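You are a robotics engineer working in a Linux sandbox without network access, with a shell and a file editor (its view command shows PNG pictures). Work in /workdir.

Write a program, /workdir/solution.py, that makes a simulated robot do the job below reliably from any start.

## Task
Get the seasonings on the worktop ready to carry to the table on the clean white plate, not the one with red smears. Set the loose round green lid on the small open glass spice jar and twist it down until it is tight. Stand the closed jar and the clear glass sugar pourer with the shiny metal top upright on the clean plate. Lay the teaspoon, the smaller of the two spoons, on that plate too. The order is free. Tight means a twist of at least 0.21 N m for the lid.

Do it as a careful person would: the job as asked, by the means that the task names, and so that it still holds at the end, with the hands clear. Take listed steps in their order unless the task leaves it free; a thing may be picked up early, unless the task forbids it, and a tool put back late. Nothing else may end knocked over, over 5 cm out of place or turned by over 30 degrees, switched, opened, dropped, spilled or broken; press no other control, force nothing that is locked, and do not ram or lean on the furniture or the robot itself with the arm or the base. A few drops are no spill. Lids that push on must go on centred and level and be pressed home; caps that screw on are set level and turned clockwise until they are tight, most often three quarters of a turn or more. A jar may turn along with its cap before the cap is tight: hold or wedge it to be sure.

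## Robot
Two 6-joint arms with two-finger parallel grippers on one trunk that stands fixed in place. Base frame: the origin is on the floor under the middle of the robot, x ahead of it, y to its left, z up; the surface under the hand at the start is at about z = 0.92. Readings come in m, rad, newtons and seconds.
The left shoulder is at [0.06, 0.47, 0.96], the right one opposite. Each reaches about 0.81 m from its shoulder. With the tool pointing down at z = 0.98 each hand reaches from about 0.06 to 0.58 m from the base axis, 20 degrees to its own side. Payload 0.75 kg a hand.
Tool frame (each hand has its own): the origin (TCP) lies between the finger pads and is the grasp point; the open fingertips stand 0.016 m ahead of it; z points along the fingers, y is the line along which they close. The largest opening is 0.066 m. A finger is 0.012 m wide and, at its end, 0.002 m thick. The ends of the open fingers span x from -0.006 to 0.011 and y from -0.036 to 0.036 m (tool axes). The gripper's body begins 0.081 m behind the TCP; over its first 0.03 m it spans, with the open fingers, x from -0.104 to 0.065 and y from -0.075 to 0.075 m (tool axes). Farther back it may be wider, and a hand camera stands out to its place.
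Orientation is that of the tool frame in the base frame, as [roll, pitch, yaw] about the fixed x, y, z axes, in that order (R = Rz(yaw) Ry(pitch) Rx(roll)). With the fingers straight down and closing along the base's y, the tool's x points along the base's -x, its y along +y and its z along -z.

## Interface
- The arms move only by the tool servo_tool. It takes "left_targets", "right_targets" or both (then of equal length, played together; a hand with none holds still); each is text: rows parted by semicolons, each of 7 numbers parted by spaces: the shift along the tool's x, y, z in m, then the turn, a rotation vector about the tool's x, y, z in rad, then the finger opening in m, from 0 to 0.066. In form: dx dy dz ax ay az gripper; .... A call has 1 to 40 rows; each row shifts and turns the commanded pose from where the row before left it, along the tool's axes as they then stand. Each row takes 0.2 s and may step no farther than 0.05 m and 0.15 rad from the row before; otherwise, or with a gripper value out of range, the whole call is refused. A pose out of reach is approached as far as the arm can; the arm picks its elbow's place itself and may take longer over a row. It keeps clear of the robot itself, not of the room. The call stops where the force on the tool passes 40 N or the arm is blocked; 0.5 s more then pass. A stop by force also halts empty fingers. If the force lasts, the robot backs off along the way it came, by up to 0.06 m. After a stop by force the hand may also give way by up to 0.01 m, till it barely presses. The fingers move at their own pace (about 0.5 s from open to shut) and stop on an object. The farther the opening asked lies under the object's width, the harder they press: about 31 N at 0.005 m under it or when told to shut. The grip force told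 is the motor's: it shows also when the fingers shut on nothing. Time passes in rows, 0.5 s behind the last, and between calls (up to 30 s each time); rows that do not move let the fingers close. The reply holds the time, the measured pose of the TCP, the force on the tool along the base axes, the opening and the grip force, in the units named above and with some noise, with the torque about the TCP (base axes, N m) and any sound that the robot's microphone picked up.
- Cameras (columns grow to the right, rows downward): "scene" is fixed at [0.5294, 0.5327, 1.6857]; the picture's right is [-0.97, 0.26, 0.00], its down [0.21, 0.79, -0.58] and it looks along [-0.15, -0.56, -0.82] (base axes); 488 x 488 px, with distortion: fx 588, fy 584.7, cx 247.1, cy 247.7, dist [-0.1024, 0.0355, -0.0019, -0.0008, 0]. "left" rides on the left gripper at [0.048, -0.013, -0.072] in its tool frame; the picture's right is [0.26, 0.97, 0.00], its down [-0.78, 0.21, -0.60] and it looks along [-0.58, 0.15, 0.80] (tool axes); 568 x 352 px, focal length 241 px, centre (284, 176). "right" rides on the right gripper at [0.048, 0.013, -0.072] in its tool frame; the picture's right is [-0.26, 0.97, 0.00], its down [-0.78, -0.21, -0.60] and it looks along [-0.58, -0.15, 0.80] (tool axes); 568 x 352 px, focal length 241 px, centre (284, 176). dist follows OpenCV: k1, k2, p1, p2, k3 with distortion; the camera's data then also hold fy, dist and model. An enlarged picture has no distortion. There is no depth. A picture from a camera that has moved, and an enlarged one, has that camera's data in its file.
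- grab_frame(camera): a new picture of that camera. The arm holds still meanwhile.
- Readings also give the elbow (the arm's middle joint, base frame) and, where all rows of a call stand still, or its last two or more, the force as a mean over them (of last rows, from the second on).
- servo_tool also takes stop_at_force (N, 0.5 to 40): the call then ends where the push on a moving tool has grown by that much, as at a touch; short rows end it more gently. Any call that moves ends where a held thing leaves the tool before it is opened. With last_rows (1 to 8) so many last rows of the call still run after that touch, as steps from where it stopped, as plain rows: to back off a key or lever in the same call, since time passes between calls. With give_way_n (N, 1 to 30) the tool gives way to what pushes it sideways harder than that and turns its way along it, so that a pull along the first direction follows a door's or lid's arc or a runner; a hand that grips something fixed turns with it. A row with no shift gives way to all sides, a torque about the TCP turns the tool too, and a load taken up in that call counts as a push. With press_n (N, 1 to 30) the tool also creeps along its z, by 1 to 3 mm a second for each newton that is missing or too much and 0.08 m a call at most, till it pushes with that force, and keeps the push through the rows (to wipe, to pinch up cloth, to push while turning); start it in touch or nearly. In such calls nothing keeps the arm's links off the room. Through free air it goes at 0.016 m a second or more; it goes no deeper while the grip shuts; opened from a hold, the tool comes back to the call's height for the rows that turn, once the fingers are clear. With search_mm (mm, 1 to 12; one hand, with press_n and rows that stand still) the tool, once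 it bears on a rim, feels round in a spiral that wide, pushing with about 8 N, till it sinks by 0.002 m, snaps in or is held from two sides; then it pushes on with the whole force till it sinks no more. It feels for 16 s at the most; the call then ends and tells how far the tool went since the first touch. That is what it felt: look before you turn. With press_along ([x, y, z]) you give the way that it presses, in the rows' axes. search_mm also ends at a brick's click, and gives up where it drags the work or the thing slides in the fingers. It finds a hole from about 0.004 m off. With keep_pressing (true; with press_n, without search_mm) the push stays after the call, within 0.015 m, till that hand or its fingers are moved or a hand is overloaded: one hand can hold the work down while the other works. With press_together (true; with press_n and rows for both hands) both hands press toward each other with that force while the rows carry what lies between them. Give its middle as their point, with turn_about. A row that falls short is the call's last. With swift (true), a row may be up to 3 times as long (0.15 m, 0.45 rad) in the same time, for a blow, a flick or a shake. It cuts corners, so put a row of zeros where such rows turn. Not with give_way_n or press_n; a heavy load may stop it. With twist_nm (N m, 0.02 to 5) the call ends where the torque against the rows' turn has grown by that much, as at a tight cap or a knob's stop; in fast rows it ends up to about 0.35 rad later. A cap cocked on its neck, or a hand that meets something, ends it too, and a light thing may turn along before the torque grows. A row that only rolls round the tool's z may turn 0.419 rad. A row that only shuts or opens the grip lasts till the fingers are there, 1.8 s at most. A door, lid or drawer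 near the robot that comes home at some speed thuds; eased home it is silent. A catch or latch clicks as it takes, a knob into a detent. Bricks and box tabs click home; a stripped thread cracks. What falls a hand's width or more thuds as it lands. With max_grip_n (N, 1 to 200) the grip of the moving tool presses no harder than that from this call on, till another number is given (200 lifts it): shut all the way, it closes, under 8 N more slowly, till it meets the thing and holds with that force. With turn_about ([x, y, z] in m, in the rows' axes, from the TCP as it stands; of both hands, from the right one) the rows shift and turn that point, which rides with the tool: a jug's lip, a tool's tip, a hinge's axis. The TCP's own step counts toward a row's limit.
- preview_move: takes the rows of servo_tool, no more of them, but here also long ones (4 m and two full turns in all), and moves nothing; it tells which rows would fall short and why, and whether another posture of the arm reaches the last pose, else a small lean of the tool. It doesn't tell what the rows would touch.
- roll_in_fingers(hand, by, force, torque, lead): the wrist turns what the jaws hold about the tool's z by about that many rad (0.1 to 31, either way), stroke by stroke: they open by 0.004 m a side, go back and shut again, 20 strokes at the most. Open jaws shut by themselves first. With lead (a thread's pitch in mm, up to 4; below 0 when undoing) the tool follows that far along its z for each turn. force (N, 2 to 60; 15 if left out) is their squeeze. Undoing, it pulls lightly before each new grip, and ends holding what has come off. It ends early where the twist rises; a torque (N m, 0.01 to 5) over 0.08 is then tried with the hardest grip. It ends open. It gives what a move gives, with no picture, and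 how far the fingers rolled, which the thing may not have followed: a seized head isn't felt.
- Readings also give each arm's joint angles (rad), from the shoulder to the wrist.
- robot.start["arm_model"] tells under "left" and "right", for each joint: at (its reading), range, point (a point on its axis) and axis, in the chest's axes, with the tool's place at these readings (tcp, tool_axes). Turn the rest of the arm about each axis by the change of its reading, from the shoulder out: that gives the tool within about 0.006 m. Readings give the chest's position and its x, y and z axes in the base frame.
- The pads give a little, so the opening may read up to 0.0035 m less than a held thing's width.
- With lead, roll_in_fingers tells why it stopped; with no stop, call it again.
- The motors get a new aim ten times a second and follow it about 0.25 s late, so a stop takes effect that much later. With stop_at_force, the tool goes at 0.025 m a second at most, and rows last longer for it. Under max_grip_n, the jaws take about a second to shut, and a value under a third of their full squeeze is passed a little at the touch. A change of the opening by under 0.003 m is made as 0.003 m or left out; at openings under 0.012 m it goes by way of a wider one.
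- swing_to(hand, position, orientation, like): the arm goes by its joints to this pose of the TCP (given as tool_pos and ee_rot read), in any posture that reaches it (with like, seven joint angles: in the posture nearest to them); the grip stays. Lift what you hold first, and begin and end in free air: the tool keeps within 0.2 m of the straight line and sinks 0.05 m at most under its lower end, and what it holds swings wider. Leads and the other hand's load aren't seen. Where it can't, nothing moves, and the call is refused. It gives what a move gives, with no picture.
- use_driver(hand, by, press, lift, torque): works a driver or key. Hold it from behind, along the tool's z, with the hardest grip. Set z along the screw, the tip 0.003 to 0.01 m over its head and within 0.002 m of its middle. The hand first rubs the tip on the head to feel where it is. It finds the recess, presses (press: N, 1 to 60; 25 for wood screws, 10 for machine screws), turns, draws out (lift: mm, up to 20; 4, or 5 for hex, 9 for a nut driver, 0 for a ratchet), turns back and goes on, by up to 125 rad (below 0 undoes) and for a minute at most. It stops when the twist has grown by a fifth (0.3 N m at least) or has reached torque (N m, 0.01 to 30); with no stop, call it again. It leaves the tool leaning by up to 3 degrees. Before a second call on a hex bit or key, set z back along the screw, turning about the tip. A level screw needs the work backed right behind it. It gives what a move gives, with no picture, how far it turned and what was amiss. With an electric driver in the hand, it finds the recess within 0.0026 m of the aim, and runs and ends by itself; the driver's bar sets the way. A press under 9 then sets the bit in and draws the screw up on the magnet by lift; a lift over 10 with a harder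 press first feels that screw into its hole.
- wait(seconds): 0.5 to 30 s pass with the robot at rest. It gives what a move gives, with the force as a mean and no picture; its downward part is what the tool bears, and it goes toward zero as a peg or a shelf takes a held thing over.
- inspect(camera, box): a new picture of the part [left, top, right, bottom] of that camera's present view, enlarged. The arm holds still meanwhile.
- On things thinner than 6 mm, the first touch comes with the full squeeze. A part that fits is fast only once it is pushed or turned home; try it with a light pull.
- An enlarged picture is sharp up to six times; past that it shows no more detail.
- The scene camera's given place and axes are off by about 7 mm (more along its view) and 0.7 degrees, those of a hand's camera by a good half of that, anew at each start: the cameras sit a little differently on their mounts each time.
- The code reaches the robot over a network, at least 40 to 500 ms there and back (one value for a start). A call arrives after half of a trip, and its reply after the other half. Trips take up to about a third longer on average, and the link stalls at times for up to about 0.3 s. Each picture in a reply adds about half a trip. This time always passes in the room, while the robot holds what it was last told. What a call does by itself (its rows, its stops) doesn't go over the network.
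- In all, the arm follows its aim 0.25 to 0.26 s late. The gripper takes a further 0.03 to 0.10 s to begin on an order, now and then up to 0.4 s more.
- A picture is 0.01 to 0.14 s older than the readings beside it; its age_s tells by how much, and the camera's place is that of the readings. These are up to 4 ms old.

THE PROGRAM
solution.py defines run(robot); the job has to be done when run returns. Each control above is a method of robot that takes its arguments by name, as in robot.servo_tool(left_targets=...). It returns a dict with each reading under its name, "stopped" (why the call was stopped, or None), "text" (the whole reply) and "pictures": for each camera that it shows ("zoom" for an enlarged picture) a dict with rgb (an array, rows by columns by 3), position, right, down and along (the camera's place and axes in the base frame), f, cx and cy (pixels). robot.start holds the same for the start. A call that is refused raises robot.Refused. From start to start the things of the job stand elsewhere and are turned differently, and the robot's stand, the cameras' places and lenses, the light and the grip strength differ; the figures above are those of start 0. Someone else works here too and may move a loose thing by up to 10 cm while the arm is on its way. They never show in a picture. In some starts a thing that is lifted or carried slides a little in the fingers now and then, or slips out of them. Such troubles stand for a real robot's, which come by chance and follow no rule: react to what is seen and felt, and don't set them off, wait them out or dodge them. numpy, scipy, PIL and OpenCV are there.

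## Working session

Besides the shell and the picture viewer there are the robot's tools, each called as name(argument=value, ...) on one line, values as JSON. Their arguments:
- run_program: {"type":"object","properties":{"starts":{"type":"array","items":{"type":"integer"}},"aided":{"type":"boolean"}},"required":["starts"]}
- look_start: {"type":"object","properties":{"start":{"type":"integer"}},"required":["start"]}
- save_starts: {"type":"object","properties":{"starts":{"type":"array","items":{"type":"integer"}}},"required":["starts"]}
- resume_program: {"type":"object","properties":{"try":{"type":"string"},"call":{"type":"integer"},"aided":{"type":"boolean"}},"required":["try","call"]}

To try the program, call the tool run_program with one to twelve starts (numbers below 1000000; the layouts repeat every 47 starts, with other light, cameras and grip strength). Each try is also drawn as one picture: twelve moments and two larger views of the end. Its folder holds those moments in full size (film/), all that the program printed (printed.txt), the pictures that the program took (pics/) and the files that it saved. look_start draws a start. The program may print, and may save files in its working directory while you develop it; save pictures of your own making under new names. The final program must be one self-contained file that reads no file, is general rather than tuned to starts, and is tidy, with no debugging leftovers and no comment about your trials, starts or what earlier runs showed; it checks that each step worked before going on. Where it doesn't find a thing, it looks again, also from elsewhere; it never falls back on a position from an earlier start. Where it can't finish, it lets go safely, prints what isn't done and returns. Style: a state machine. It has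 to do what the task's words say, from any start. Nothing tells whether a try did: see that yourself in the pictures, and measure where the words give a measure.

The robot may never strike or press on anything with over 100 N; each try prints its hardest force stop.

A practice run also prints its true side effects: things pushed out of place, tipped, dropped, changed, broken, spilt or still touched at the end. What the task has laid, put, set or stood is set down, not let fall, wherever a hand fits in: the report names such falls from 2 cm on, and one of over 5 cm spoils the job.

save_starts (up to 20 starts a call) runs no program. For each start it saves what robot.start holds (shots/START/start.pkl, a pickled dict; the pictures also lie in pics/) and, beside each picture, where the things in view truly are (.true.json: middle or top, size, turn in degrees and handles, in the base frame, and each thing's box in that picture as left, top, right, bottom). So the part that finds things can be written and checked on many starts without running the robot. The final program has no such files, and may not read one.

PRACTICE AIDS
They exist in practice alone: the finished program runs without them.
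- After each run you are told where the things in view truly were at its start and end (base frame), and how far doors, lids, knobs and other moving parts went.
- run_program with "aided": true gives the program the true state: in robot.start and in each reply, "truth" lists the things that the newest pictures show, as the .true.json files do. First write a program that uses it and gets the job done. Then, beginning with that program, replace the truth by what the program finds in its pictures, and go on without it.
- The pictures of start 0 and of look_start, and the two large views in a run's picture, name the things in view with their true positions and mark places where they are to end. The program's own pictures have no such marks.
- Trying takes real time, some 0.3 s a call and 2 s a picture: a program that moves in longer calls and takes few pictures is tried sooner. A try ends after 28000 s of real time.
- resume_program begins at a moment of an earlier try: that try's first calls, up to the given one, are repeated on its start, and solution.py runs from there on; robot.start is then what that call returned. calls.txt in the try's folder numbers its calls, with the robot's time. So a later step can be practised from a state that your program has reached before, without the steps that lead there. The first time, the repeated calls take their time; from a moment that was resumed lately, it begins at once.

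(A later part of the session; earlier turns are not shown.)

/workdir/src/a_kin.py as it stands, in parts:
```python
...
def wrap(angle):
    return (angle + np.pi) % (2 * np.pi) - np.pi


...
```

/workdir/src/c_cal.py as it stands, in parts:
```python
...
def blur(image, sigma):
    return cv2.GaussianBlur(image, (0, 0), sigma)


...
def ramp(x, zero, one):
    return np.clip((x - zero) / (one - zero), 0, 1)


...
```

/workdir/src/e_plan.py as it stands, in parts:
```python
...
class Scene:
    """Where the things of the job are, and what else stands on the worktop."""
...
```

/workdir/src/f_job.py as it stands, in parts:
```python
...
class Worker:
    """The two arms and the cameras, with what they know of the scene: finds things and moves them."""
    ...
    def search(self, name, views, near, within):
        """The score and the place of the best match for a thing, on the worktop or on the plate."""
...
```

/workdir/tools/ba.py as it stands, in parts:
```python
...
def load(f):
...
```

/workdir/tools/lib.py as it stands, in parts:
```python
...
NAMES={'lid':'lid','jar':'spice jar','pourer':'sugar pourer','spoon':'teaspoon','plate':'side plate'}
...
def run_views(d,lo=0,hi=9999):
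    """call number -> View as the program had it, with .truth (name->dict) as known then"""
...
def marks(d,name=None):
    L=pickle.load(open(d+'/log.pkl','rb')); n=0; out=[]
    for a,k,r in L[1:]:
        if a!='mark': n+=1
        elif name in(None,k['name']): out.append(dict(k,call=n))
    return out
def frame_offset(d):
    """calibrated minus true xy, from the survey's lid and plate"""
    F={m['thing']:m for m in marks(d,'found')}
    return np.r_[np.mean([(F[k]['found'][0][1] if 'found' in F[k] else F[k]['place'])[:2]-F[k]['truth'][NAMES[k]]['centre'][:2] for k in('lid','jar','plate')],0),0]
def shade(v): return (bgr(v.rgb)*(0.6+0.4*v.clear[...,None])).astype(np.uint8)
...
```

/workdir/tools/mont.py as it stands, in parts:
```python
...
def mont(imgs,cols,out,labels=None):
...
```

```bash
cd /workdir && cat tools/build.py tools/lib.py tools/tr.py tools/resume.py tools/dry.py exp/rec.py exp/dev.py; ls runs | tail -20; df -h /workdir | tail -1
```

```text
import sys,glob
s=''.join(open(f).read() for f in sorted(glob.glob('/workdir/src/*.py')))
if len(sys.argv)>1:
    s+=open('/workdir/exp/rec.py').read()+''.join(open(f'/workdir/exp/{a}.py').read() for a in sys.argv[1:])+'\nrun = recorded(run)\n'
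else: s=s.rstrip()+'\n'
compile(s,'solution.py','exec'); open('/workdir/solution.py','w').write(s); print(len(s.split('\n')),'lines')
import sys,glob,pickle,time,os
sys.path.insert(0,'/workdir/tools')
for f in sorted(glob.glob('/workdir/src/*.py')): exec(compile(open(f).read(),f,'exec'))
from mont import mont
from types import SimpleNamespace as NS
np.set_printoptions(suppress=True,linewidth=220,precision=2)
def bgr(i): return np.ascontiguousarray(i[...,::-1])
def load_log(d):
    """-> start, list of (name, kwargs, reply) with pictures decoded"""
    L=pickle.load(open(d+'/log.pkl','rb'))
    for n,k,r in L:
        for p in (r.get('pictures') or {}).values() if isinstance(r,dict) else ():
            if 'png' in p: p['rgb']=cv2.imdecode(p.pop('png'),1)
    return L[0][2],L[1:]
def load_views(d):
    st,L=load_log(d); rb=NS(start=st); arms={h:Arm(rb,h) for h in SHOULDER}; V=[]
    for i,(n,k,r) in enumerate(L):
        if n in('grab_frame','inspect'):
            if k['camera'] in arms:
                a=arms[k['camera']]; v=View(a,list(r['pictures'].values())[0],a.finger_hulls()); v.truth=r.get('truth'); v.call=i; V.append(v)
        elif isinstance(r,dict) and 'left_tool_pos' in r:
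            for a in arms.values(): a.note(r)
    return arms,V,L
def old_views(d):
    L=pickle.load(open(d+'/log.pkl','rb')); rb=NS(start=L[0][1]); arms={h:Arm(rb,h) for h in SHOULDER}; V=[]
    for t,r,e in L:
        if t=='pic': a=arms[e[0]]; a.note(e[2]); V.append(View(a,r['pictures'][e[0]],a.finger_hulls()))
    return arms,V,None
def cal_views(d,n=18):
    """calibrated views of a run (cached)"""
    old='006_' in d; arms,V,L=(old_views if old else load_views)(d); S=V if old else V[:n]
    if not os.path.exists(d+'/cal.pkl'):
        tips={a:find_fingertips([v for v in S if v.owner is a]) for a in arms.values()}
        sh=calibrate(S,tips); pickle.dump(({h:a.errors for h,a in arms.items()},[v.slack for v in S],sh[0] if isinstance(sh,tuple) else sh),open(d+'/cal.pkl','wb'))
    E,K,sh=pickle.load(open(d+'/cal.pkl','rb'))
    for h in arms: arms[h].errors=E[h]
    for v,k in zip(S,K): v.slack=k
    for v in V: v.update()
    return arms,V,L
NAMES={'lid':'lid','jar':'spice jar','pourer':'sugar pourer','spoon':'teaspoon','plate':'side plate'}
def start_truth(d):
    s=int(d.rstrip('/').split('start')[-1])%47; T={}
    import json
    for c in ['scene','left','right']:
        for t in json.load(open(f'/workdir/shots/{s}/pics/000_{c}.true.json'))['things']: T.setdefault(t['name'],t)
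    return {k:np.array([*T[n]['centre'][:2],np.radians(T[n]['yaw'])]) for k,n in NAMES.items() if n in T}
def lid_offset(V,lid):
    P=[]; lid=np.r_[lid[:2],0.929]
    for v in V:
        uv=v.project(lid)
        if not(30<uv[0]<540 and 25<uv[1]<320): continue
        f=v.rgb.astype(float); g=((f[...,1]>1.25*f[...,0])&(f[...,1]>1.25*f[...,2])).astype(np.uint8); k,lab,st,cen=cv2.connectedComponentsWithStats(g)
        i=lab[int(uv[1]),int(uv[0])]
        if i==0: continue
        ray=v.axes@np.linalg.inv(v.lens)@np.r_[cen[i],1]; P.append(v.eye+ray*(lid[2]-v.eye[2])/ray[2]-lid)
    return np.r_[np.median(P,0)[:2],0]
def run_views(d,lo=0,hi=9999):
    """call number -> View as the program had it, with .truth (name->dict) as known then"""
    L=pickle.load(open(d+'/log.pkl','rb')); n=0; out={}; truth={}; ci=0
    for name,k,r in L:
        if name=='mark': continue
        for t in r.get('truth') or []: truth[t['name']]=t
        if name=='start': continue
        n+=1
        if 'view' in r and lo<=n<=hi:
            p=list(r['pictures'].values())[0]; p['rgb']=cv2.imdecode(p['png'],1); o=SceneCamera(); o.wood=list(r['view']['wood']); o.side=k['camera']
            v=View(o,p); v.eye,v.axes=r['view']['eye'],r['view']['axes']; v.clear=np.unpackbits(r['view']['clear'])[:v.clear.size].reshape(v.clear.shape).astype(np.float32)
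            o.wood=list(r['view']['wood']); v.read_colours(); v.truth={a:truth[b] for a,b in NAMES.items() if b in truth}; v.side=k['camera']; v.call=n; out[n]=v
    return out
def marks(d,name=None):
    L=pickle.load(open(d+'/log.pkl','rb')); n=0; out=[]
    for a,k,r in L[1:]:
        if a!='mark': n+=1
        elif name in(None,k['name']): out.append(dict(k,call=n))
    return out
def frame_offset(d):
    """calibrated minus true xy, from the survey's lid and plate"""
    F={m['thing']:m for m in marks(d,'found')}
    return np.r_[np.mean([(F[k]['found'][0][1] if 'found' in F[k] else F[k]['place'])[:2]-F[k]['truth'][NAMES[k]]['centre'][:2] for k in('lid','jar','plate')],0),0]
def shade(v): return (bgr(v.rgb)*(0.6+0.4*v.clear[...,None])).astype(np.uint8)
def survey_views(d):
    """uncalibrated survey views of a run, rebuilt with the present code"""
    L=pickle.load(open(d+'/log.pkl','rb')); rb=NS(start=L[0][2]); arms={h:Arm(rb,h) for h in SHOULDER}; own=dict(arms,scene=SceneCamera()); V=[]
    for n,k,r in L[1:]:
        if n=='mark':
            if k['name'] in('found','surveyed'): break
        elif n in('grab_frame','inspect'):
            p=dict(list(r['pictures'].values())[0]); p['rgb']=cv2.imdecode(p['png'],1); o=own[k['camera']]
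            v=View(o,p,[h for a in arms.values() for h in a.finger_hulls()+([] if a is o else a.body_hulls())],n=='inspect'); v.zoom=n=='inspect'; V.append(v)
        elif 'left_tool_pos' in r:
            for a in arms.values(): a.note(r)
    return arms,V
def tips_of(arms,V): return {a:find_fingertips([v for v in V if v.owner is a and not v.zoom]) for a in arms.values()}
def frame_errors(d,V):
    T=start_truth(d); o={}
    for side in('left','right'):
        W=[v for v in V if v.owner.side==side and not v.zoom]; f=find('spoon',W,T['spoon'],.07); o[side]=((f[0][1]-T['spoon'])[:2]*1e3).round(1) if f else None
    return o

def recal(d):
    arms,V=survey_views(d)
    if any(v.zoom for v in V): V=[v for v in V if v.zoom or v.owner.side!='scene']
    f=d+'/cal2.pkl'; own={v.owner.side:v.owner for v in V}
    if not os.path.exists(f):
        ok=calibrate(V,list(arms.values())); pickle.dump(({h:o.errors for h,o in own.items()},[v.slack for v in V],ok),open(f,'wb'))
    E,K,ok=pickle.load(open(f,'rb'))
    for h in own: own[h].errors=E[h]
    for v,k in zip(V,K): v.slack=k; v.update()
    return arms,V,ok
"""prints the trace of a run"""
import pickle,sys,numpy as np,re
np.set_printoptions(suppress=True,linewidth=200,precision=1)
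NAMES={'lid':'lid','jar':'spice jar','pourer':'sugar pourer','spoon':'teaspoon','plate':'side plate'}
def short(t): return ' | '.join(l for l in t.split('\n') if not re.match(r'(left|right)_(tool_pos|ee_rot|joint|elbow|gripper|torque|contact)|chest|clock|head pan|(left|right)_mean force|(left|right) joints allow',l))
def show(d,verbose=False,lo=0,hi=9999):
    L=pickle.load(open(d+'/log.pkl','rb')); n=0; clock=0; rv=[]; F=[]; off=np.zeros(2)
    for name,k,r in L[1:]:
        if name!='mark':
            n+=1; clock=r.get('clock',clock)
            if lo<=n<=hi and 'text' in r and name not in('grab_frame','inspect') and short(r['text']).strip(): print(n,name,'>>',short(r['text'])[:420])
            continue
        w=k['name']
        if not lo<=n<=hi: continue
        if w=='review':
            if k['seen']>.5 and (verbose or k['score']<0.35): rv.append('%s %.2f/%.1f'%(k['thing'][:3],k['score'],k['seen']))
            continue
        if rv and w!='found': print('     rv:',', '.join(rv)); rv=[]
        if w=='found':
            t=k['truth'].get(NAMES[k['thing']]); e=(k['place'][:2]-t['centre'][:2])*1e3 if t else np.zeros(2); F.append(e); rv.append('%s %.2f %s'%(k['thing'][:3],k['score'],e.round(0))); off=np.median(F,0); continue
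        o=[]
        for a,v in k.items():
            if a in('name','snap','truth','tools','text','places','place'): continue
            if a=='miss': v=np.r_[v[:3]*1e3,np.degrees(v[3:])]
            if a=='grasp' and v is not None: v='p%.2f'%np.arccos(-v[2,2])
            if a=='goal' and v is not None: v=str((v*[1e3,1e3,57.3]).round(0))
            if a=='width': v=round(v*1e3,1)
            if isinstance(v,float): v=round(v,3)
            o.append(str(v) if a in('thing','state','arm','grasp') else f'{a}={v}')
        t=k['truth'].get(NAMES.get(k.get('thing')))
        if t and 'place' in k: o.append('err=%s'%((k['place'][:2]-t['centre'][:2])*1e3-off).round(1))
        if t and w in('lid','placed','sought','again'): o.append('z%.0f tilt %s'%(t['centre'][2]*1e3-920,t['tilt']))
        elif t and verbose: o.append('T%s tilt %s'%(t['centre'],t['tilt']))
        if not(w=='state' and k['state']=='choose' and not verbose): print(n,'%.0fs'%clock,w,' '.join(o))
    if rv: print('     rv:',', '.join(rv))
if __name__=='__main__':
    a=sys.argv[1:]; v='-v' in a; a=[x for x in a if x!='-v']
    show(a[0],v,*map(int,a[1:]))
"""python3 tools/resume.py RUN STATE_CALL exp... : dev build that restores the job's state of that call (as SNAP / job)"""
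import sys,subprocess,base64
exec(open('/workdir/tools/lib.py').read())
d,call=sys.argv[1],int(sys.argv[2])
M=[m for m in marks(d,'state') if m['call']<=call][-1]
print('state',M['state'],'at call',M['call'])
open('/workdir/exp/snap.py','w').write('SNAP = %r\nSTATE = %r\ndef run(robot):\n    restore(robot, SNAP).work(STATE)\n'%(base64.b64encode(M['snap']).decode(),M['state']))
subprocess.run(['python3','/workdir/tools/build.py','dev','snap']+sys.argv[3:])
"""planner dry run on the true layouts"""
exec(open('/workdir/tools/lib.py').read())
import json
def true_scene(s):
    T=start_truth(f'start{s}'); sc=Scene(); sc.places={k:T[k] for k in ("plate","lid","jar","pourer","spoon")}
    off=T['lid'][:2]-[0.43,-0.25]; sc.edge=0.25+off[0]; P=SEARCH.points()[...,:2]-off; tk=np.zeros(SEARCH.shape,bool)
    for x,y,r in [(.605,-.145,.048),(.598,.175,.042),(.55,.198,.015),(.555,.295,.02),(.79,-.07,.1)]: tk|=np.hypot(P[...,0]-x,P[...,1]-y)<r
    lo=(abs(P[...,0]-.565)<.047)&(abs(P[...,1]+.28)<.07); tk|=(P[...,0]>.67)&(P[...,1]>.03); tk|=(P[...,0]>.64)&(P[...,1]<-.3)
    sc.crowding=np.dstack([np.maximum(0.2-SEARCH.step*(ndimage.distance_transform_edt(~t)-1),0) for t in(tk,lo)]).astype(np.float32)
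    return sc
class Dry(Job):
    def __init__(s,n):
        Job.__init__(s,NS(start=pickle.load(open('/workdir/shots/0/start.pkl','rb')))); s.scene=true_scene(n); s.out=[]
    def transfer(s,name,goals,arms,bound=TOO_COSTLY):
        t0=time.time(); m=Planner(s.scene,name).move(arms,goals(),bound)
        if m.arm is None: s.out.append('%s:X(%.0fs)'%(name,time.time()-t0)); return False
        g=m.goal-(s.scene.places['plate'] if s.scene.off_plate_centre(m.goal)<.06 else 0)
        s.out.append('%s:%s %.1f p%.1f (%.3f %.3f) %.0fs'%(name[:3],m.arm.side[0],m.cost,np.arccos(-m.grasp[2,2]),g[0],g[1],time.time()-t0)); s.scene.places[name]=m.goal; return True
    def steady_jar(s):
        pl=Planner(s.scene,'lid'); T=steady_cost(s.scene,s.left,s.scene.places['jar'])[1]; pl.others=np.r_[pl.others,np.insert(apply(T,HAND_POINTS),2,0.005,1)]; pk=pl.picks([s.right],[(CAP_HOLD,0.0)])
        s.out.append('cap %.1f %s'%(work_cost(s.scene,s.left,s.right,s.scene.places['jar']),'%.1f'%pk[0][0] if pk else 'NOLID')); s.tight=s.scene.capped=True; del s.scene.places['lid']; return 'choose'
    def check(s): s.out.append('OK'); return 'finish'
    def recover(s): return 'finish'
if __name__=='__main__':
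    for n in map(int,sys.argv[1:]):
        j=Dry(n); j.work('choose'); print(n,' | '.join(j.out),flush=True)


# ---- development only
import pickle, copy, traceback
np.set_printoptions(suppress=True, linewidth=200, precision=2)
LOG = []
def mark(name, **k): LOG.append(('mark', dict(k, name=name), {}))
class Rec:
    def __init__(s, robot):
        s.r = robot; s.start = robot.start; s.Refused = robot.Refused; s.truth = {}; s.keep('start', {}, robot.start)
    def keep(s, n, k, r):
        c = dict(r); c['pictures'] = {}
        for t in r.get('truth') or []: s.truth[t['name']] = t
        if n != 'start':
            for cam, p in (r.get('pictures') or {}).items():
                p = dict(p); p['png'] = cv2.imencode('.png', np.asarray(p.pop('rgb')))[1]; c['pictures'][cam] = p
        LOG.append((n, k, c))
    def __getattr__(s, n):
        f = getattr(s.r, n)
        def call(**k):
            r = f(**k); s.keep(n, k, r); return r
        return call
def recorded(f):
    def run(robot):
        try: f(Rec(robot))
        except Exception: print(traceback.format_exc()[-900:])
        finally: pickle.dump(LOG, open('log.pkl', 'wb'))
    return run
import base64
def _state(self):
    side = lambda a: a and a.side
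    def own(a): 
        d = {n: v for n, v in a.__dict__.items() if n not in ('robot', 'reply', 'plain_view')}
        v = a.plain_view; d['pv'] = v and dict(lens=v.lens, mount=v.mount, slack=v.slack, shape=v.clear.shape); return d
    return pickle.dumps(dict(scene=copy.deepcopy(self.scene.__dict__), own={o.side: own(o) for o in (self.camera, *self.arms)},
        job={n: v for n, v in self.__dict__.items() if n not in ('robot', 'arms', 'left', 'right', 'camera', 'scene', 'held')},
        held=self.held and dict(self.held.__dict__, arm=self.held.arm.side)))
def _trace(self, what, **k):
    if what == 'state': k['snap'] = _state(self)
    k['truth'] = copy.deepcopy(self.robot.truth); k['tools'] = [a.tool for a in self.arms]; k['places'] = dict(self.scene.places)
    mark(what, **k)
Worker.trace = _trace
_look = Worker.look
def _logged_look(self, owner, *more, **kw):
    v = _look(self, owner, *more, **kw); LOG[-1][2]['view'] = dict(eye=v.eye, axes=v.axes, clear=np.packbits(v.clear > 0), wood=list(owner.wood), joints=v.joints); return v
Worker.look = _logged_look
def restore(robot, snap):
    s = pickle.loads(base64.b64decode(snap)); j = Job(robot)
    j.scene.__dict__.update(s['scene']); j.__dict__.update(s['job'])
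    for o in (j.camera, *j.arms):
        d = s['own'][o.side]; pv = d.pop('pv'); o.__dict__.update(d)
        if o is not j.camera: o.note(robot.start)
        if pv: v = o.plain_view = View.__new__(View); v.__dict__.update(pv, owner=o, clear=np.ones(pv['shape']))
    if s['held']:
        j.held = Move(0); j.held.__dict__.update(s['held']); j.held.arm = j.left if s['held']['arm'] == 'left' else j.right
    return j
005_start14
006_start0
006_start23
006_start28
006_start7
007_start1
007_start29
008_start0
008_start21
009_start21
010_start21
011_start21
012_start0
012_start21
012_start3
012_start5
013_start0
013_start3
013_start30
013_start5
/dev/vda        252G  2.4G   79G   3% /
```

```bash
cd /workdir && cat tools/mont.py; cat > /tmp/p1.py <<'E'
exec(open('/workdir/tools/lib.py').read())
ims=[]
for d in ['runs/013_start0','runs/013_start3','runs/013_start5']:
    M=marks(d,'state'); c=[m['call'] for m in M if m['state']=='check'][-1]
    V=run_views(d,c,9999)
    for n,v in V.items():
        print(d,n,v.side,v.rgb.shape,v.lens[0,0])
        ims.append(cv2.resize(shade(v),(520,int(520*v.rgb.shape[0]/v.rgb.shape[1]))))
H=max(i.shape[0] for i in ims)
ims=[np.pad(i,((0,H-i.shape[0]),(0,0),(0,0))) for i in ims]
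cv2.imwrite('/tmp/a.png',np.vstack([np.hstack(ims[k:k+3]) for k in range(0,9,3)]))
E
python3 /tmp/p1.py
```

```text
import sys,cv2,numpy as np
def mont(imgs,cols,out,labels=None):
    h=max(i.shape[0] for i in imgs); w=max(i.shape[1] for i in imgs)
    rows=(len(imgs)+cols-1)//cols
    M=np.zeros((rows*h,cols*w,3),np.uint8)
    for k,i in enumerate(imgs):
        i=i.copy()
        if i.ndim==2: i=cv2.cvtColor(i,cv2.COLOR_GRAY2BGR)
        if labels: 
            cv2.putText(i,str(labels[k]),(4,18),0,0.6,(0,0,0),3);cv2.putText(i,str(labels[k]),(4,18),0,0.6,(0,255,255),1)
        M[k//cols*h:k//cols*h+i.shape[0],k%cols*w:k%cols*w+i.shape[1]]=i
    cv2.imwrite(out,M)
if __name__=='__main__':
    out=sys.argv[1]; cols=int(sys.argv[2]); fs=sys.argv[3:]
    mont([cv2.imread(f) for f in fs],cols,out,[f[-28:] for f in fs])
runs/013_start0 253 right (352, 568, 3) 1035.7
runs/013_start0 254 scene (488, 488, 3) 1189.3
runs/013_start0 255 left (352, 568, 3) 615.4
runs/013_start0 256 right (352, 568, 3) 1061.6
runs/013_start3 301 right (352, 568, 3) 1035.7
runs/013_start3 302 scene (488, 488, 3) 1239.2
runs/013_start3 303 left (352, 568, 3) 589.8
runs/013_start3 304 right (352, 568, 3) 1061.6
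runs/013_start5 257 right (352, 568, 3) 866.6
runs/013_start5 258 scene (488, 488, 3) 1092.2
runs/013_start5 259 left (352, 568, 3) 606.6
runs/013_start5 260 right (352, 568, 3) 875.6
```

View /tmp/a.png

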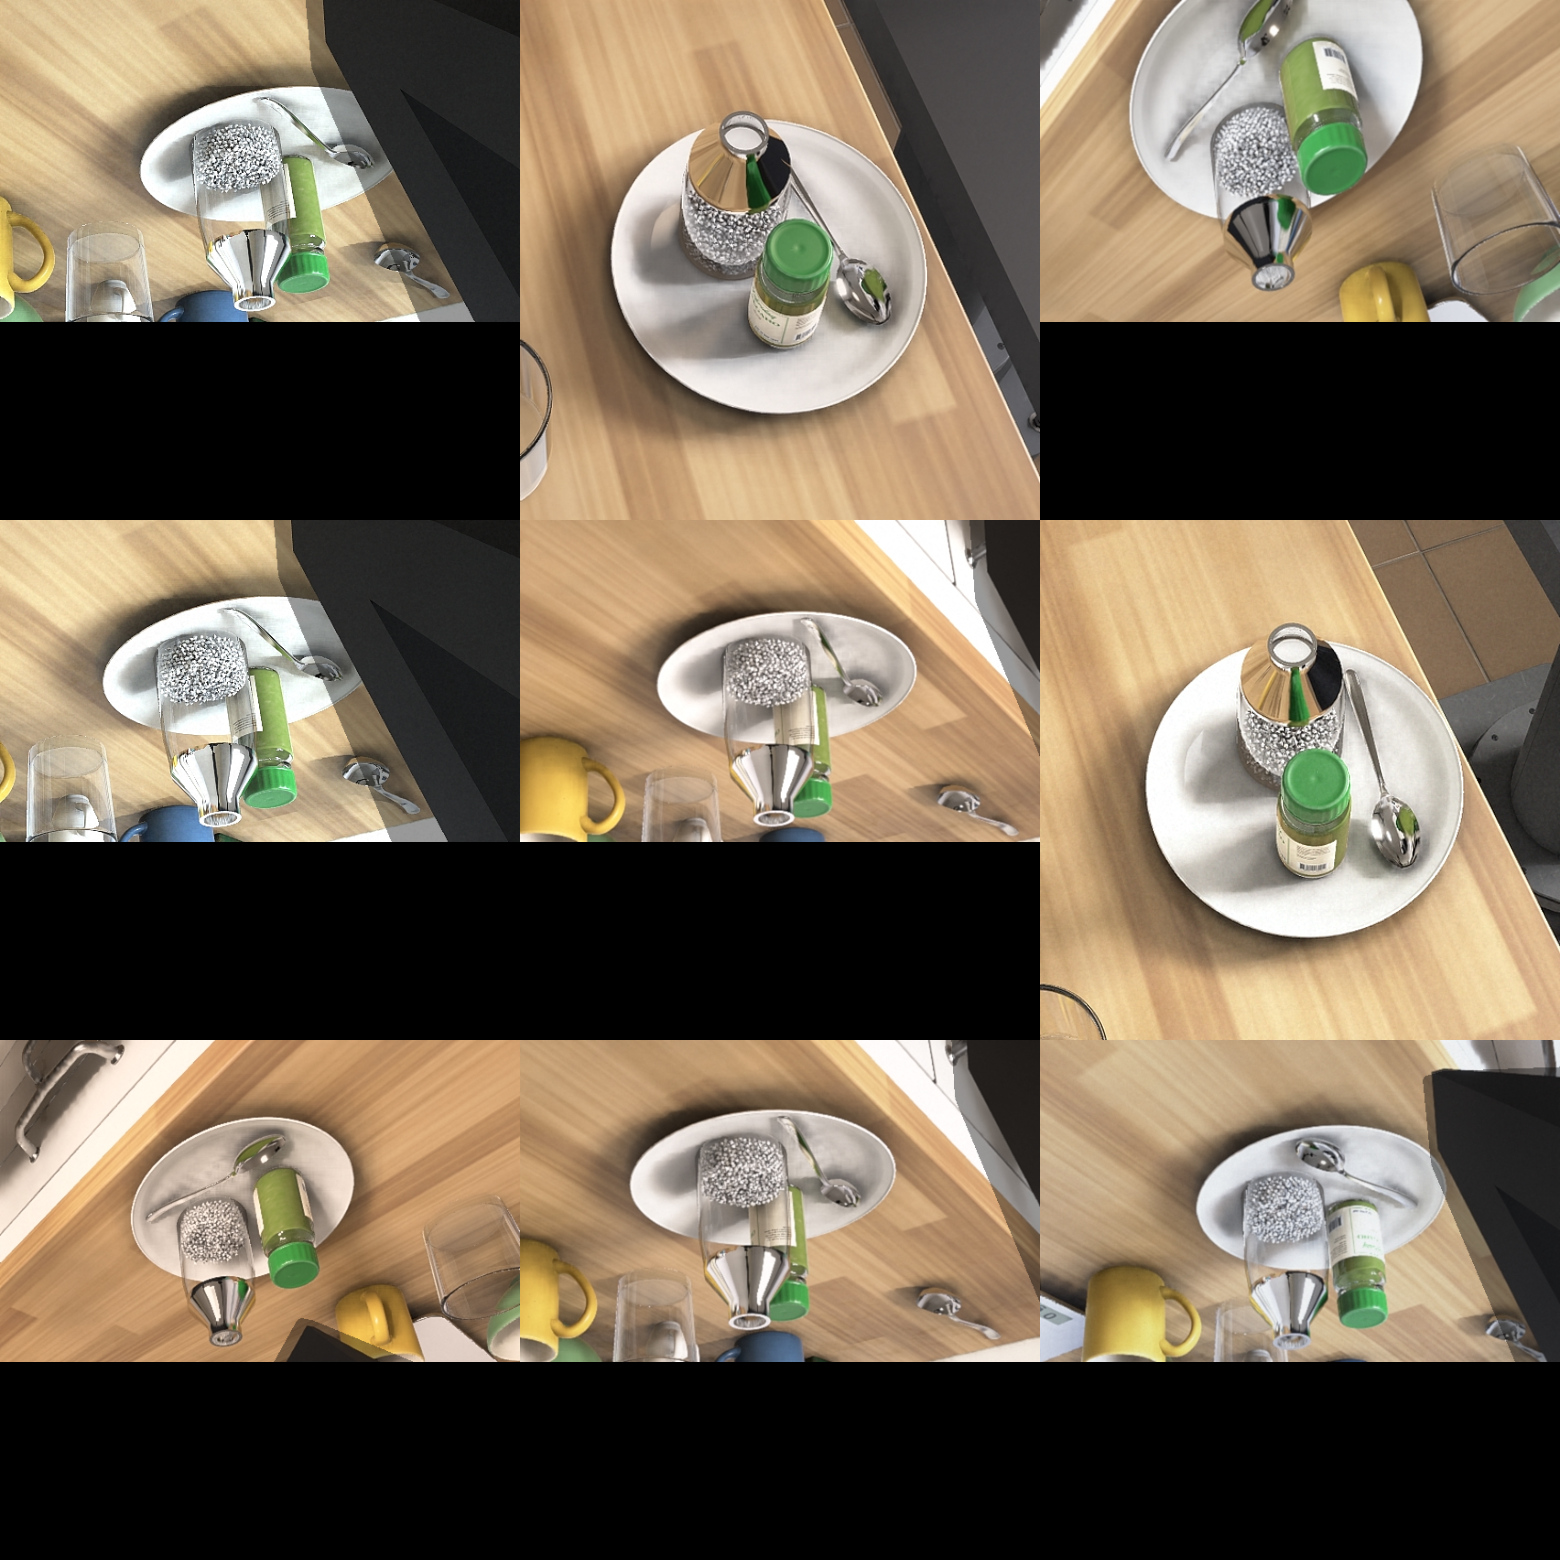

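```bash
cd /workdir && cat > /tmp/p2.py <<'E'
exec(open('/workdir/tools/lib.py').read())
ims=[]
def cues(v):
    light=np.log(blur(v.rgb.astype(np.float32),0.8)[...,1]+4)
    rng=cv2.morphologyEx(light,cv2.MORPH_GRADIENT,np.ones((3,3)))
    a=ramp(blur(rng,0.7),0.05,0.2)
    a=cv2.morphologyEx(a,cv2.MORPH_CLOSE,cv2.getStructuringElement(cv2.MORPH_ELLIPSE,(7,7)))
    return a
for d in ['runs/013_start0','runs/013_start3','runs/013_start5']:
    M=marks(d,'state'); c=[m['call'] for m in M if m['state']=='check'][-1]
    V=run_views(d,c+1,9999)
    for n,v in V.items():
        g=cv2.cvtColor((cues(v)*255).astype(np.uint8),cv2.COLOR_GRAY2BGR)
        g[...,0]=v.colours['white']*255
        ims.append(g)
mont(ims,3,'/tmp/a.png')
E
python3 /tmp/p2.py
```

```text
(no output)
```

View /tmp/a.png

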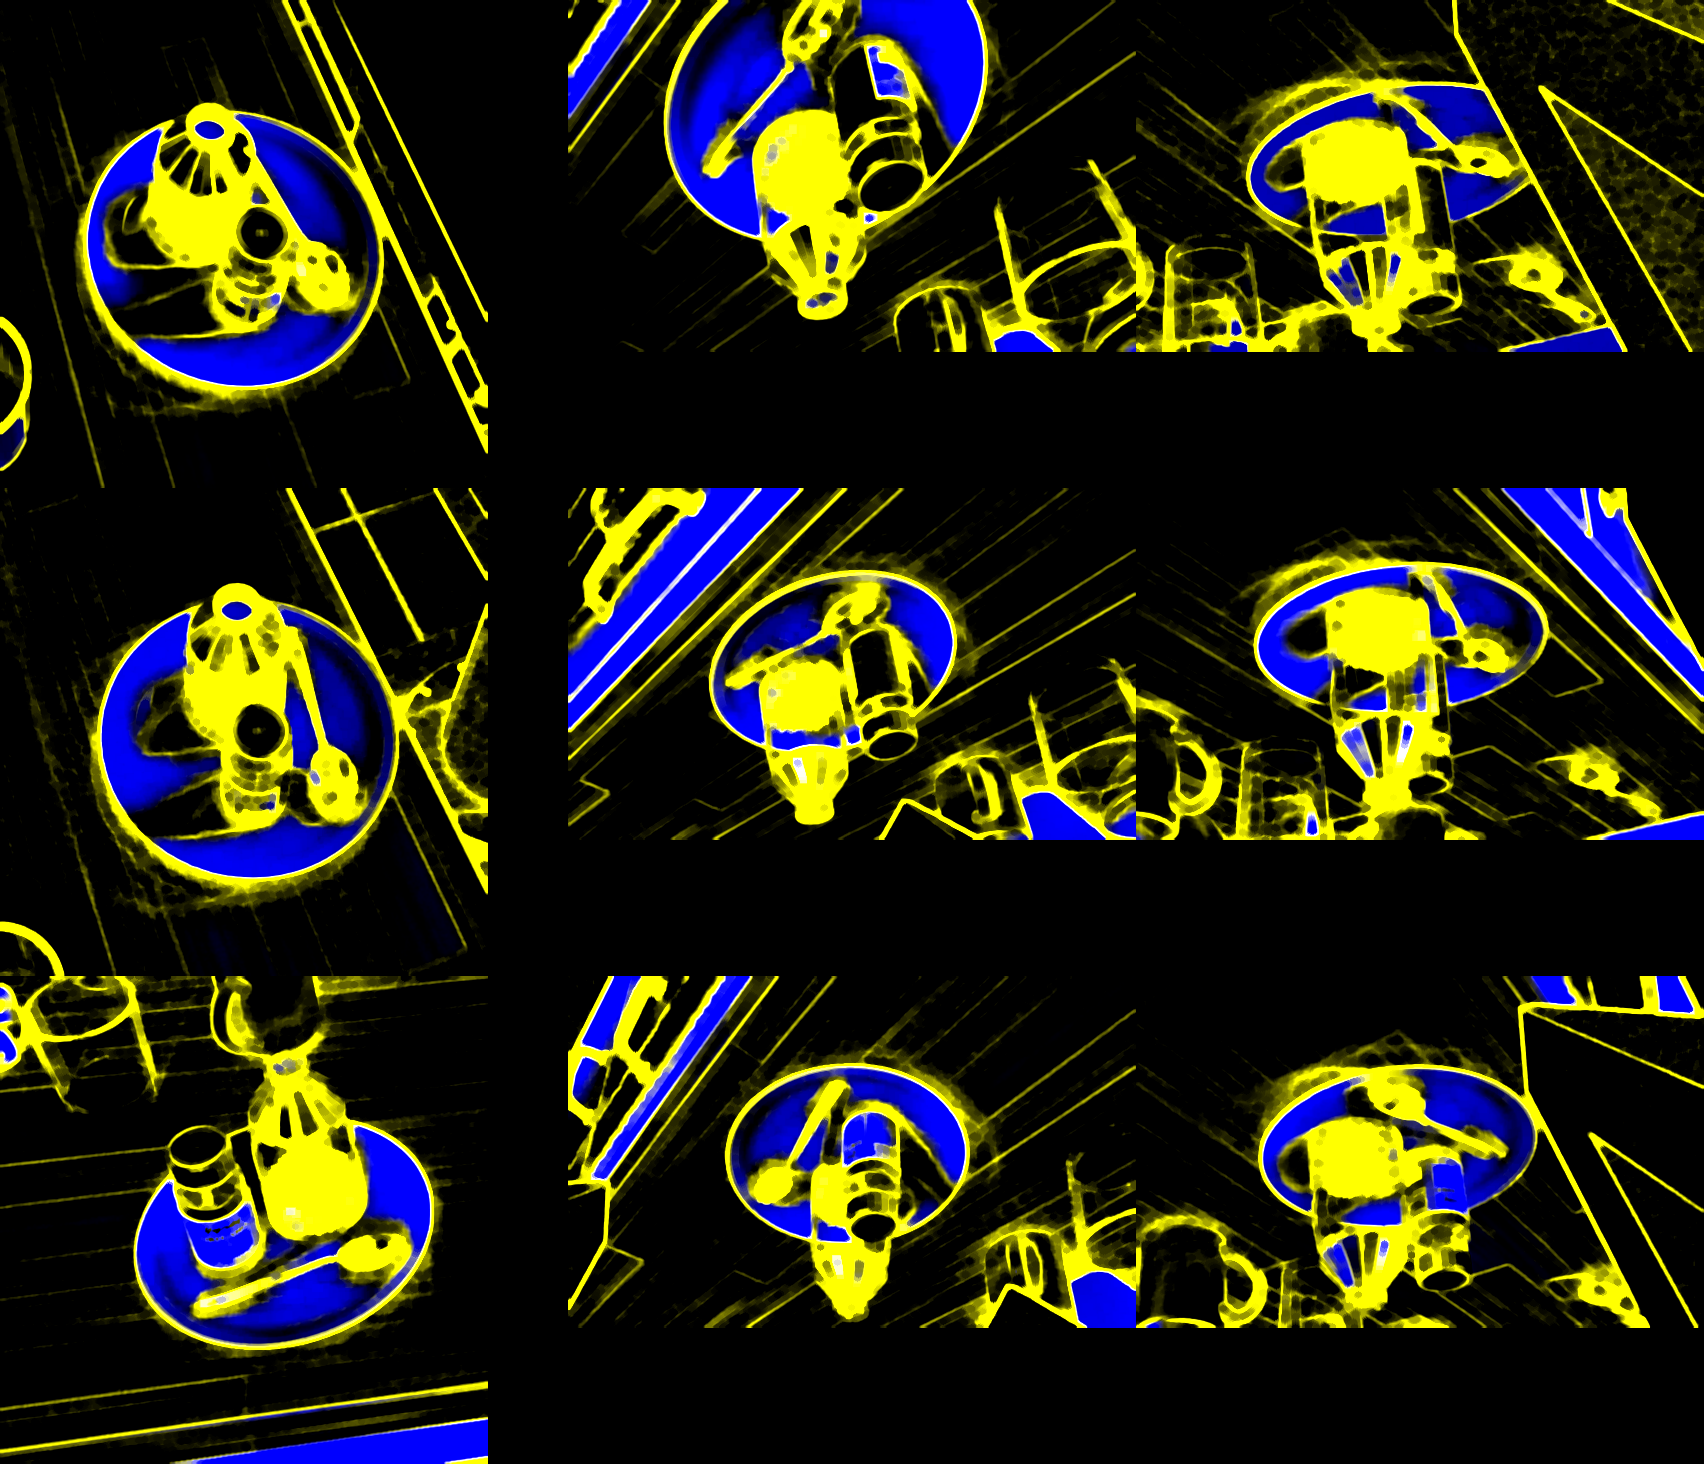

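```bash
cd /workdir && cat > /tmp/p3.py <<'E'
exec(open('/workdir/tools/lib.py').read())
SETS=[]
for d in ['runs/013_start0','runs/013_start3','runs/013_start5','runs/012_start21']:
    off=frame_offset(d); V=run_views(d)
    L=marks(d)
    calls=sorted({m['call'] for m in L if m['name']=='again'})
    for c in calls:
        m=[m for m in L if m['name']=='again' and m['call']==c][0]
        W=[V[k] for k in (c-2,c-1,c) if k in V]
        if len(W)<3: continue
        T={k:np.r_[m['truth'][n]['centre'][:2]+off[:2],np.radians(m['truth'][n]['yaw'])] for k,n in NAMES.items() if n in m['truth']}
        for name in('spoon','pourer'):
            if np.linalg.norm((T[name]-T['plate'])[:2])<.07: SETS.append((d,c,name,W,T,m['truth']))
for v in {v for s in SETS for v in s[3]}: v.owner=None
pickle.dump(SETS,open('/tmp/sets.pkl','wb'))
print([(s[0][-7:],s[1],s[2]) for s in SETS])
E
python3 /tmp/p3.py
cat > /tmp/p4.py <<'E'
exec(open('/workdir/tools/lib.py').read())
SETS=pickle.load(open('/tmp/sets.pkl','rb'))
def disc(n): return cv2.getStructuringElement(cv2.MORPH_ELLIPSE,(n,n))
def busy(v,lo,hi,cl,er):
    light=np.log(blur(v.rgb.astype(np.float32),0.8)[...,1]+4)
    a=ramp(cv2.morphologyEx(light,cv2.MORPH_GRADIENT,np.ones((3,3))),lo,hi)
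    return cv2.erode(cv2.dilate(a,disc(cl)),disc(cl+er))
for par in [(.05,.2,5,2),(.1,.3,5,2),(.1,.3,7,2),(.1,.3,9,2),(.15,.4,7,2),(.1,.3,7,0),(.1,.3,7,4)]:
    out=[]
    for d,c,name,W,T,tr in SETS:
        j=Worker.__new__(Worker); j.scene=Scene(); j.held=None; j.scene.capped=True
        j.scene.places={k:T[k] for k in('plate','jar','pourer','spoon') if k!=name}
        for v in W: v.colours['grey']=busy(v,*par)
        sc,pl=j.search(name,W,T[name],.06)
        e=(pl-T[name]); out.append('%s%.2f(%.0f,%.0f%s)'%(name[0],sc,e[0]*1e3,e[1]*1e3,',%.0f'%np.degrees(wrap(e[2])) if name=='spoon' else ''))
    print(par,' '.join(out))
E
python3 /tmp/p4.py
```

```text
[('_start0', 73, 'spoon'), ('_start0', 98, 'spoon'), ('_start0', 201, 'spoon'), ('_start0', 230, 'spoon'), ('_start0', 253, 'spoon'), ('_start0', 253, 'pourer'), ('_start3', 76, 'spoon'), ('_start3', 101, 'spoon'), ('_start3', 216, 'spoon'), ('_start3', 237, 'spoon'), ('_start3', 240, 'spoon'), ('_start3', 243, 'spoon'), ('_start3', 246, 'spoon'), ('_start3', 273, 'spoon'), ('_start3', 301, 'spoon'), ('_start3', 301, 'pourer'), ('_start5', 74, 'spoon'), ('_start5', 98, 'spoon'), ('_start5', 205, 'spoon'), ('_start5', 234, 'spoon'), ('_start5', 257, 'spoon'), ('_start5', 257, 'pourer')]
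(0.05, 0.2, 5, 2) s0.70(1,-1,-2) s0.51(-2,-9,0) s0.52(-2,-7,0) s0.70(0,0,-3) s0.61(0,0,-2) p0.37(-3,0) s0.54(-0,-0,-2) s0.43(-3,-17,172) s0.46(-3,-19,173) s0.55(-0,-0,-2) s0.45(-3,-18,172) s0.00(0,0,0) s0.55(0,-0,-2) s0.57(-0,-1,-2) s0.48(0,0,-2) p0.42(-5,-2) s0.66(-1,1,1) s0.52(-3,-4,2) s0.49(-5,0,3) s0.61(-1,0,0) s0.56(-1,-0,0) p0.45(-3,1)
(0.1, 0.3, 5, 2) s0.67(1,1,-3) s0.56(-1,-6,0) s0.55(-1,-14,-0) s0.69(1,0,-3) s0.55(0,1,-2) p0.37(-3,-0) s0.54(0,0,-2) s0.49(-2,-8,-5) s0.51(-2,-4,0) s0.55(0,-0,-2) s0.54(-3,-8,-1) s0.00(0,0,0) s0.54(0,0,-2) s0.53(0,-0,-2) s0.53(-1,-3,-2) p0.43(-4,-0) s0.71(-1,0,1) s0.44(-3,-2,2) s0.52(-2,0,1) s0.61(-1,-0,-0) s0.59(-0,0,-0) p0.37(-3,1)
(0.1, 0.3, 7, 2) s0.67(1,-0,-3) s0.45(-1,-13,0) s0.48(-2,-14,-0) s0.65(1,-1,-2) s0.49(1,1,-2) p0.47(-2,-2) s0.61(0,0,-2) s0.48(-2,-9,-5) s0.52(-4,-11,-1) s0.61(0,0,-2) s0.50(-3,-6,-1) s0.00(0,0,0) s0.61(0,0,-2) s0.60(0,-1,-2) s0.53(0,-0,-2) p0.43(-3,-1) s0.69(-1,-0,0) s0.42(-2,-4,1) s0.51(-2,0,1) s0.69(-1,-0,-0) s0.60(-1,0,-1) p0.41(-3,1)
(0.1, 0.3, 9, 2) s0.69(1,-1,-2) s0.52(-2,-12,0) s0.51(-1,-16,-0) s0.67(1,-1,-2) s0.51(1,1,-2) p0.46(0,-4) s0.67(0,-0,-2) s0.51(-2,-10,-5) s0.50(-4,-11,-2) s0.68(0,0,-2) s0.48(-3,-6,-1) s0.00(0,0,0) s0.66(0,-0,-2) s0.63(0,-0,-2) s0.60(-1,-3,-1) p0.43(-4,-1) s0.69(-2,0,0) s0.45(-2,-3,0) s0.57(-1,-0,0) s0.70(-0,0,-0) s0.69(-1,0,-1) p0.45(-3,0)
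(0.15, 0.4, 7, 2) s0.56(1,0,-2) s0.43(-1,-13,-0) s0.42(-2,-14,0) s0.57(1,-0,-3) s0.43(0,1,-2) p0.38(-2,-1) s0.52(0,1,-3) s0.40(-2,-10,-5) s0.47(-3,-10,-2) s0.49(1,1,-1) s0.44(-4,-11,-2) s0.00(0,0,0) s0.51(1,0,-1) s0.50(-0,-4,-2) s0.43(0,-1,-1) p0.36(-2,4) s0.60(-1,1,0) s0.30(-2,-4,0) s0.39(-4,1,2) s0.59(-1,-0,-1) s0.53(-1,1,-1) p0.26(-3,1)
(0.1, 0.3, 7, 0) s0.74(1,-0,-3) s0.58(-1,-12,-0) s0.54(-3,-1,1) s0.72(0,-0,-1) s0.61(0,-0,-1) p0.41(-3,-1) s0.71(-0,-1,-2) s0.47(-0,-4,-4) s0.52(-2,-2,-0) s0.68(-0,-1,-2) s0.48(-3,-4,-0) s0.00(0,0,0) s0.69(-0,0,-2) s0.68(-1,-2,-2) s0.62(0,-0,-2) p0.44(-3,-3) s0.73(-1,0,1) s0.53(-3,-2,3) s0.64(-3,-1,3) s0.68(-1,0,-0) s0.67(-1,1,0) p0.42(-3,2)
(0.1, 0.3, 7, 4) s0.56(1,-0,-3) s0.36(-46,1,-57) s0.42(-0,-16,-3) s0.56(1,-0,-2) s0.39(0,3,-3) p0.51(-2,-2) s0.55(1,1,-2) s0.46(-2,-8,-4) s0.52(-4,-8,-1) s0.54(1,1,-2) s0.51(-4,-9,-1) s0.00(0,0,0) s0.54(1,1,-2) s0.52(1,1,-3) s0.45(1,0,-1) p0.45(-2,0) s0.66(-1,1,0) s0.30(-2,-5,-0) s0.36(-2,1,-0) s0.64(-1,0,-1) s0.53(-1,1,-1) p0.40(-3,2)
```

```bash
cd /workdir && python3 tools/tr.py runs/013_start3 216 262 | grep -v 'plan' | cut -c1-170; cat tools/rd.py
```

```text
216 418s again jar score=0.749 shift=[0.4 0.9 0. ] err=[ 1.4 -0.9] z50 tilt 0
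216 418s state stand_jar
     rv: spo 0.20/0.6, spo 0.14/0.5
230 442s at grasp jar miss=[ 0.4  0.3 12.3 -0.7 -0.8 -0.1] err=[ 1.4 -0.9]
230 442s state recover
234 454s state look_again
237 454s again plate score=0.769 shift=[-0.2  0.4  0. ] err=[ 1.6 -2.2] z10 tilt 0
240 454s again jar score=0.743 shift=[-0.1 -0.2  0. ] err=[ 1.3 -1.1] z50 tilt 0
243 454s again pourer score=0.55 shift=[0.  0.2 0. ] err=[ 2.7 -2.3] z67 tilt 0
246 454s again spoon score=0.262 shift=[ 3.  17.5 39.2] err=[ 5.7 18.2] z18 tilt 16
246 454s state stand_jar
     rv: spo 0.18/0.6, spo 0.13/0.5
256 479s at grasp jar miss=[ 0.5 -0.1 -0.5 -0.2 -0.2  0.1] err=[ 1.3 -1.1]
257 481s shut jar width=42.1 miss=[ 0.6 -0.3 -0.9 -0.2 -0.4 -0.1]
258 490s carried jar width=41.9 miss=[-2.7  2.3  5.6 -0.4 -0.7  0.2]
     rv: spo 0.23/2.1
exec(open('/workdir/tools/lib.py').read())
d,lo,hi=sys.argv[1],int(sys.argv[2]),int(sys.argv[3])
L=pickle.load(open(d+'/log.pkl','rb')); n=0
for name,k,r in L[1:]:
    if name=='mark': continue
    n+=1
    if lo<=n<=hi and 'right_tool_pos' in r and (S:=sys.argv[4] if len(sys.argv)>4 else 'right'):
        rows=[x.split() for x in k.get(S+'_targets','').split(';')] if S+'_targets' in k else []
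        print(n,len(rows),np.array(r[S+'_tool_pos']).round(4)*1e3,np.array(r[S+'_joint angles']).round(3).tolist(),np.round(r[S+'_contact_force'],0),np.round(r[S+'_torque'],2),round(r[S+'_gripper_width']*1e3,1),[round(sum(float(x[i]) for x in rows)*1e3,1) for i in range(3)])
```

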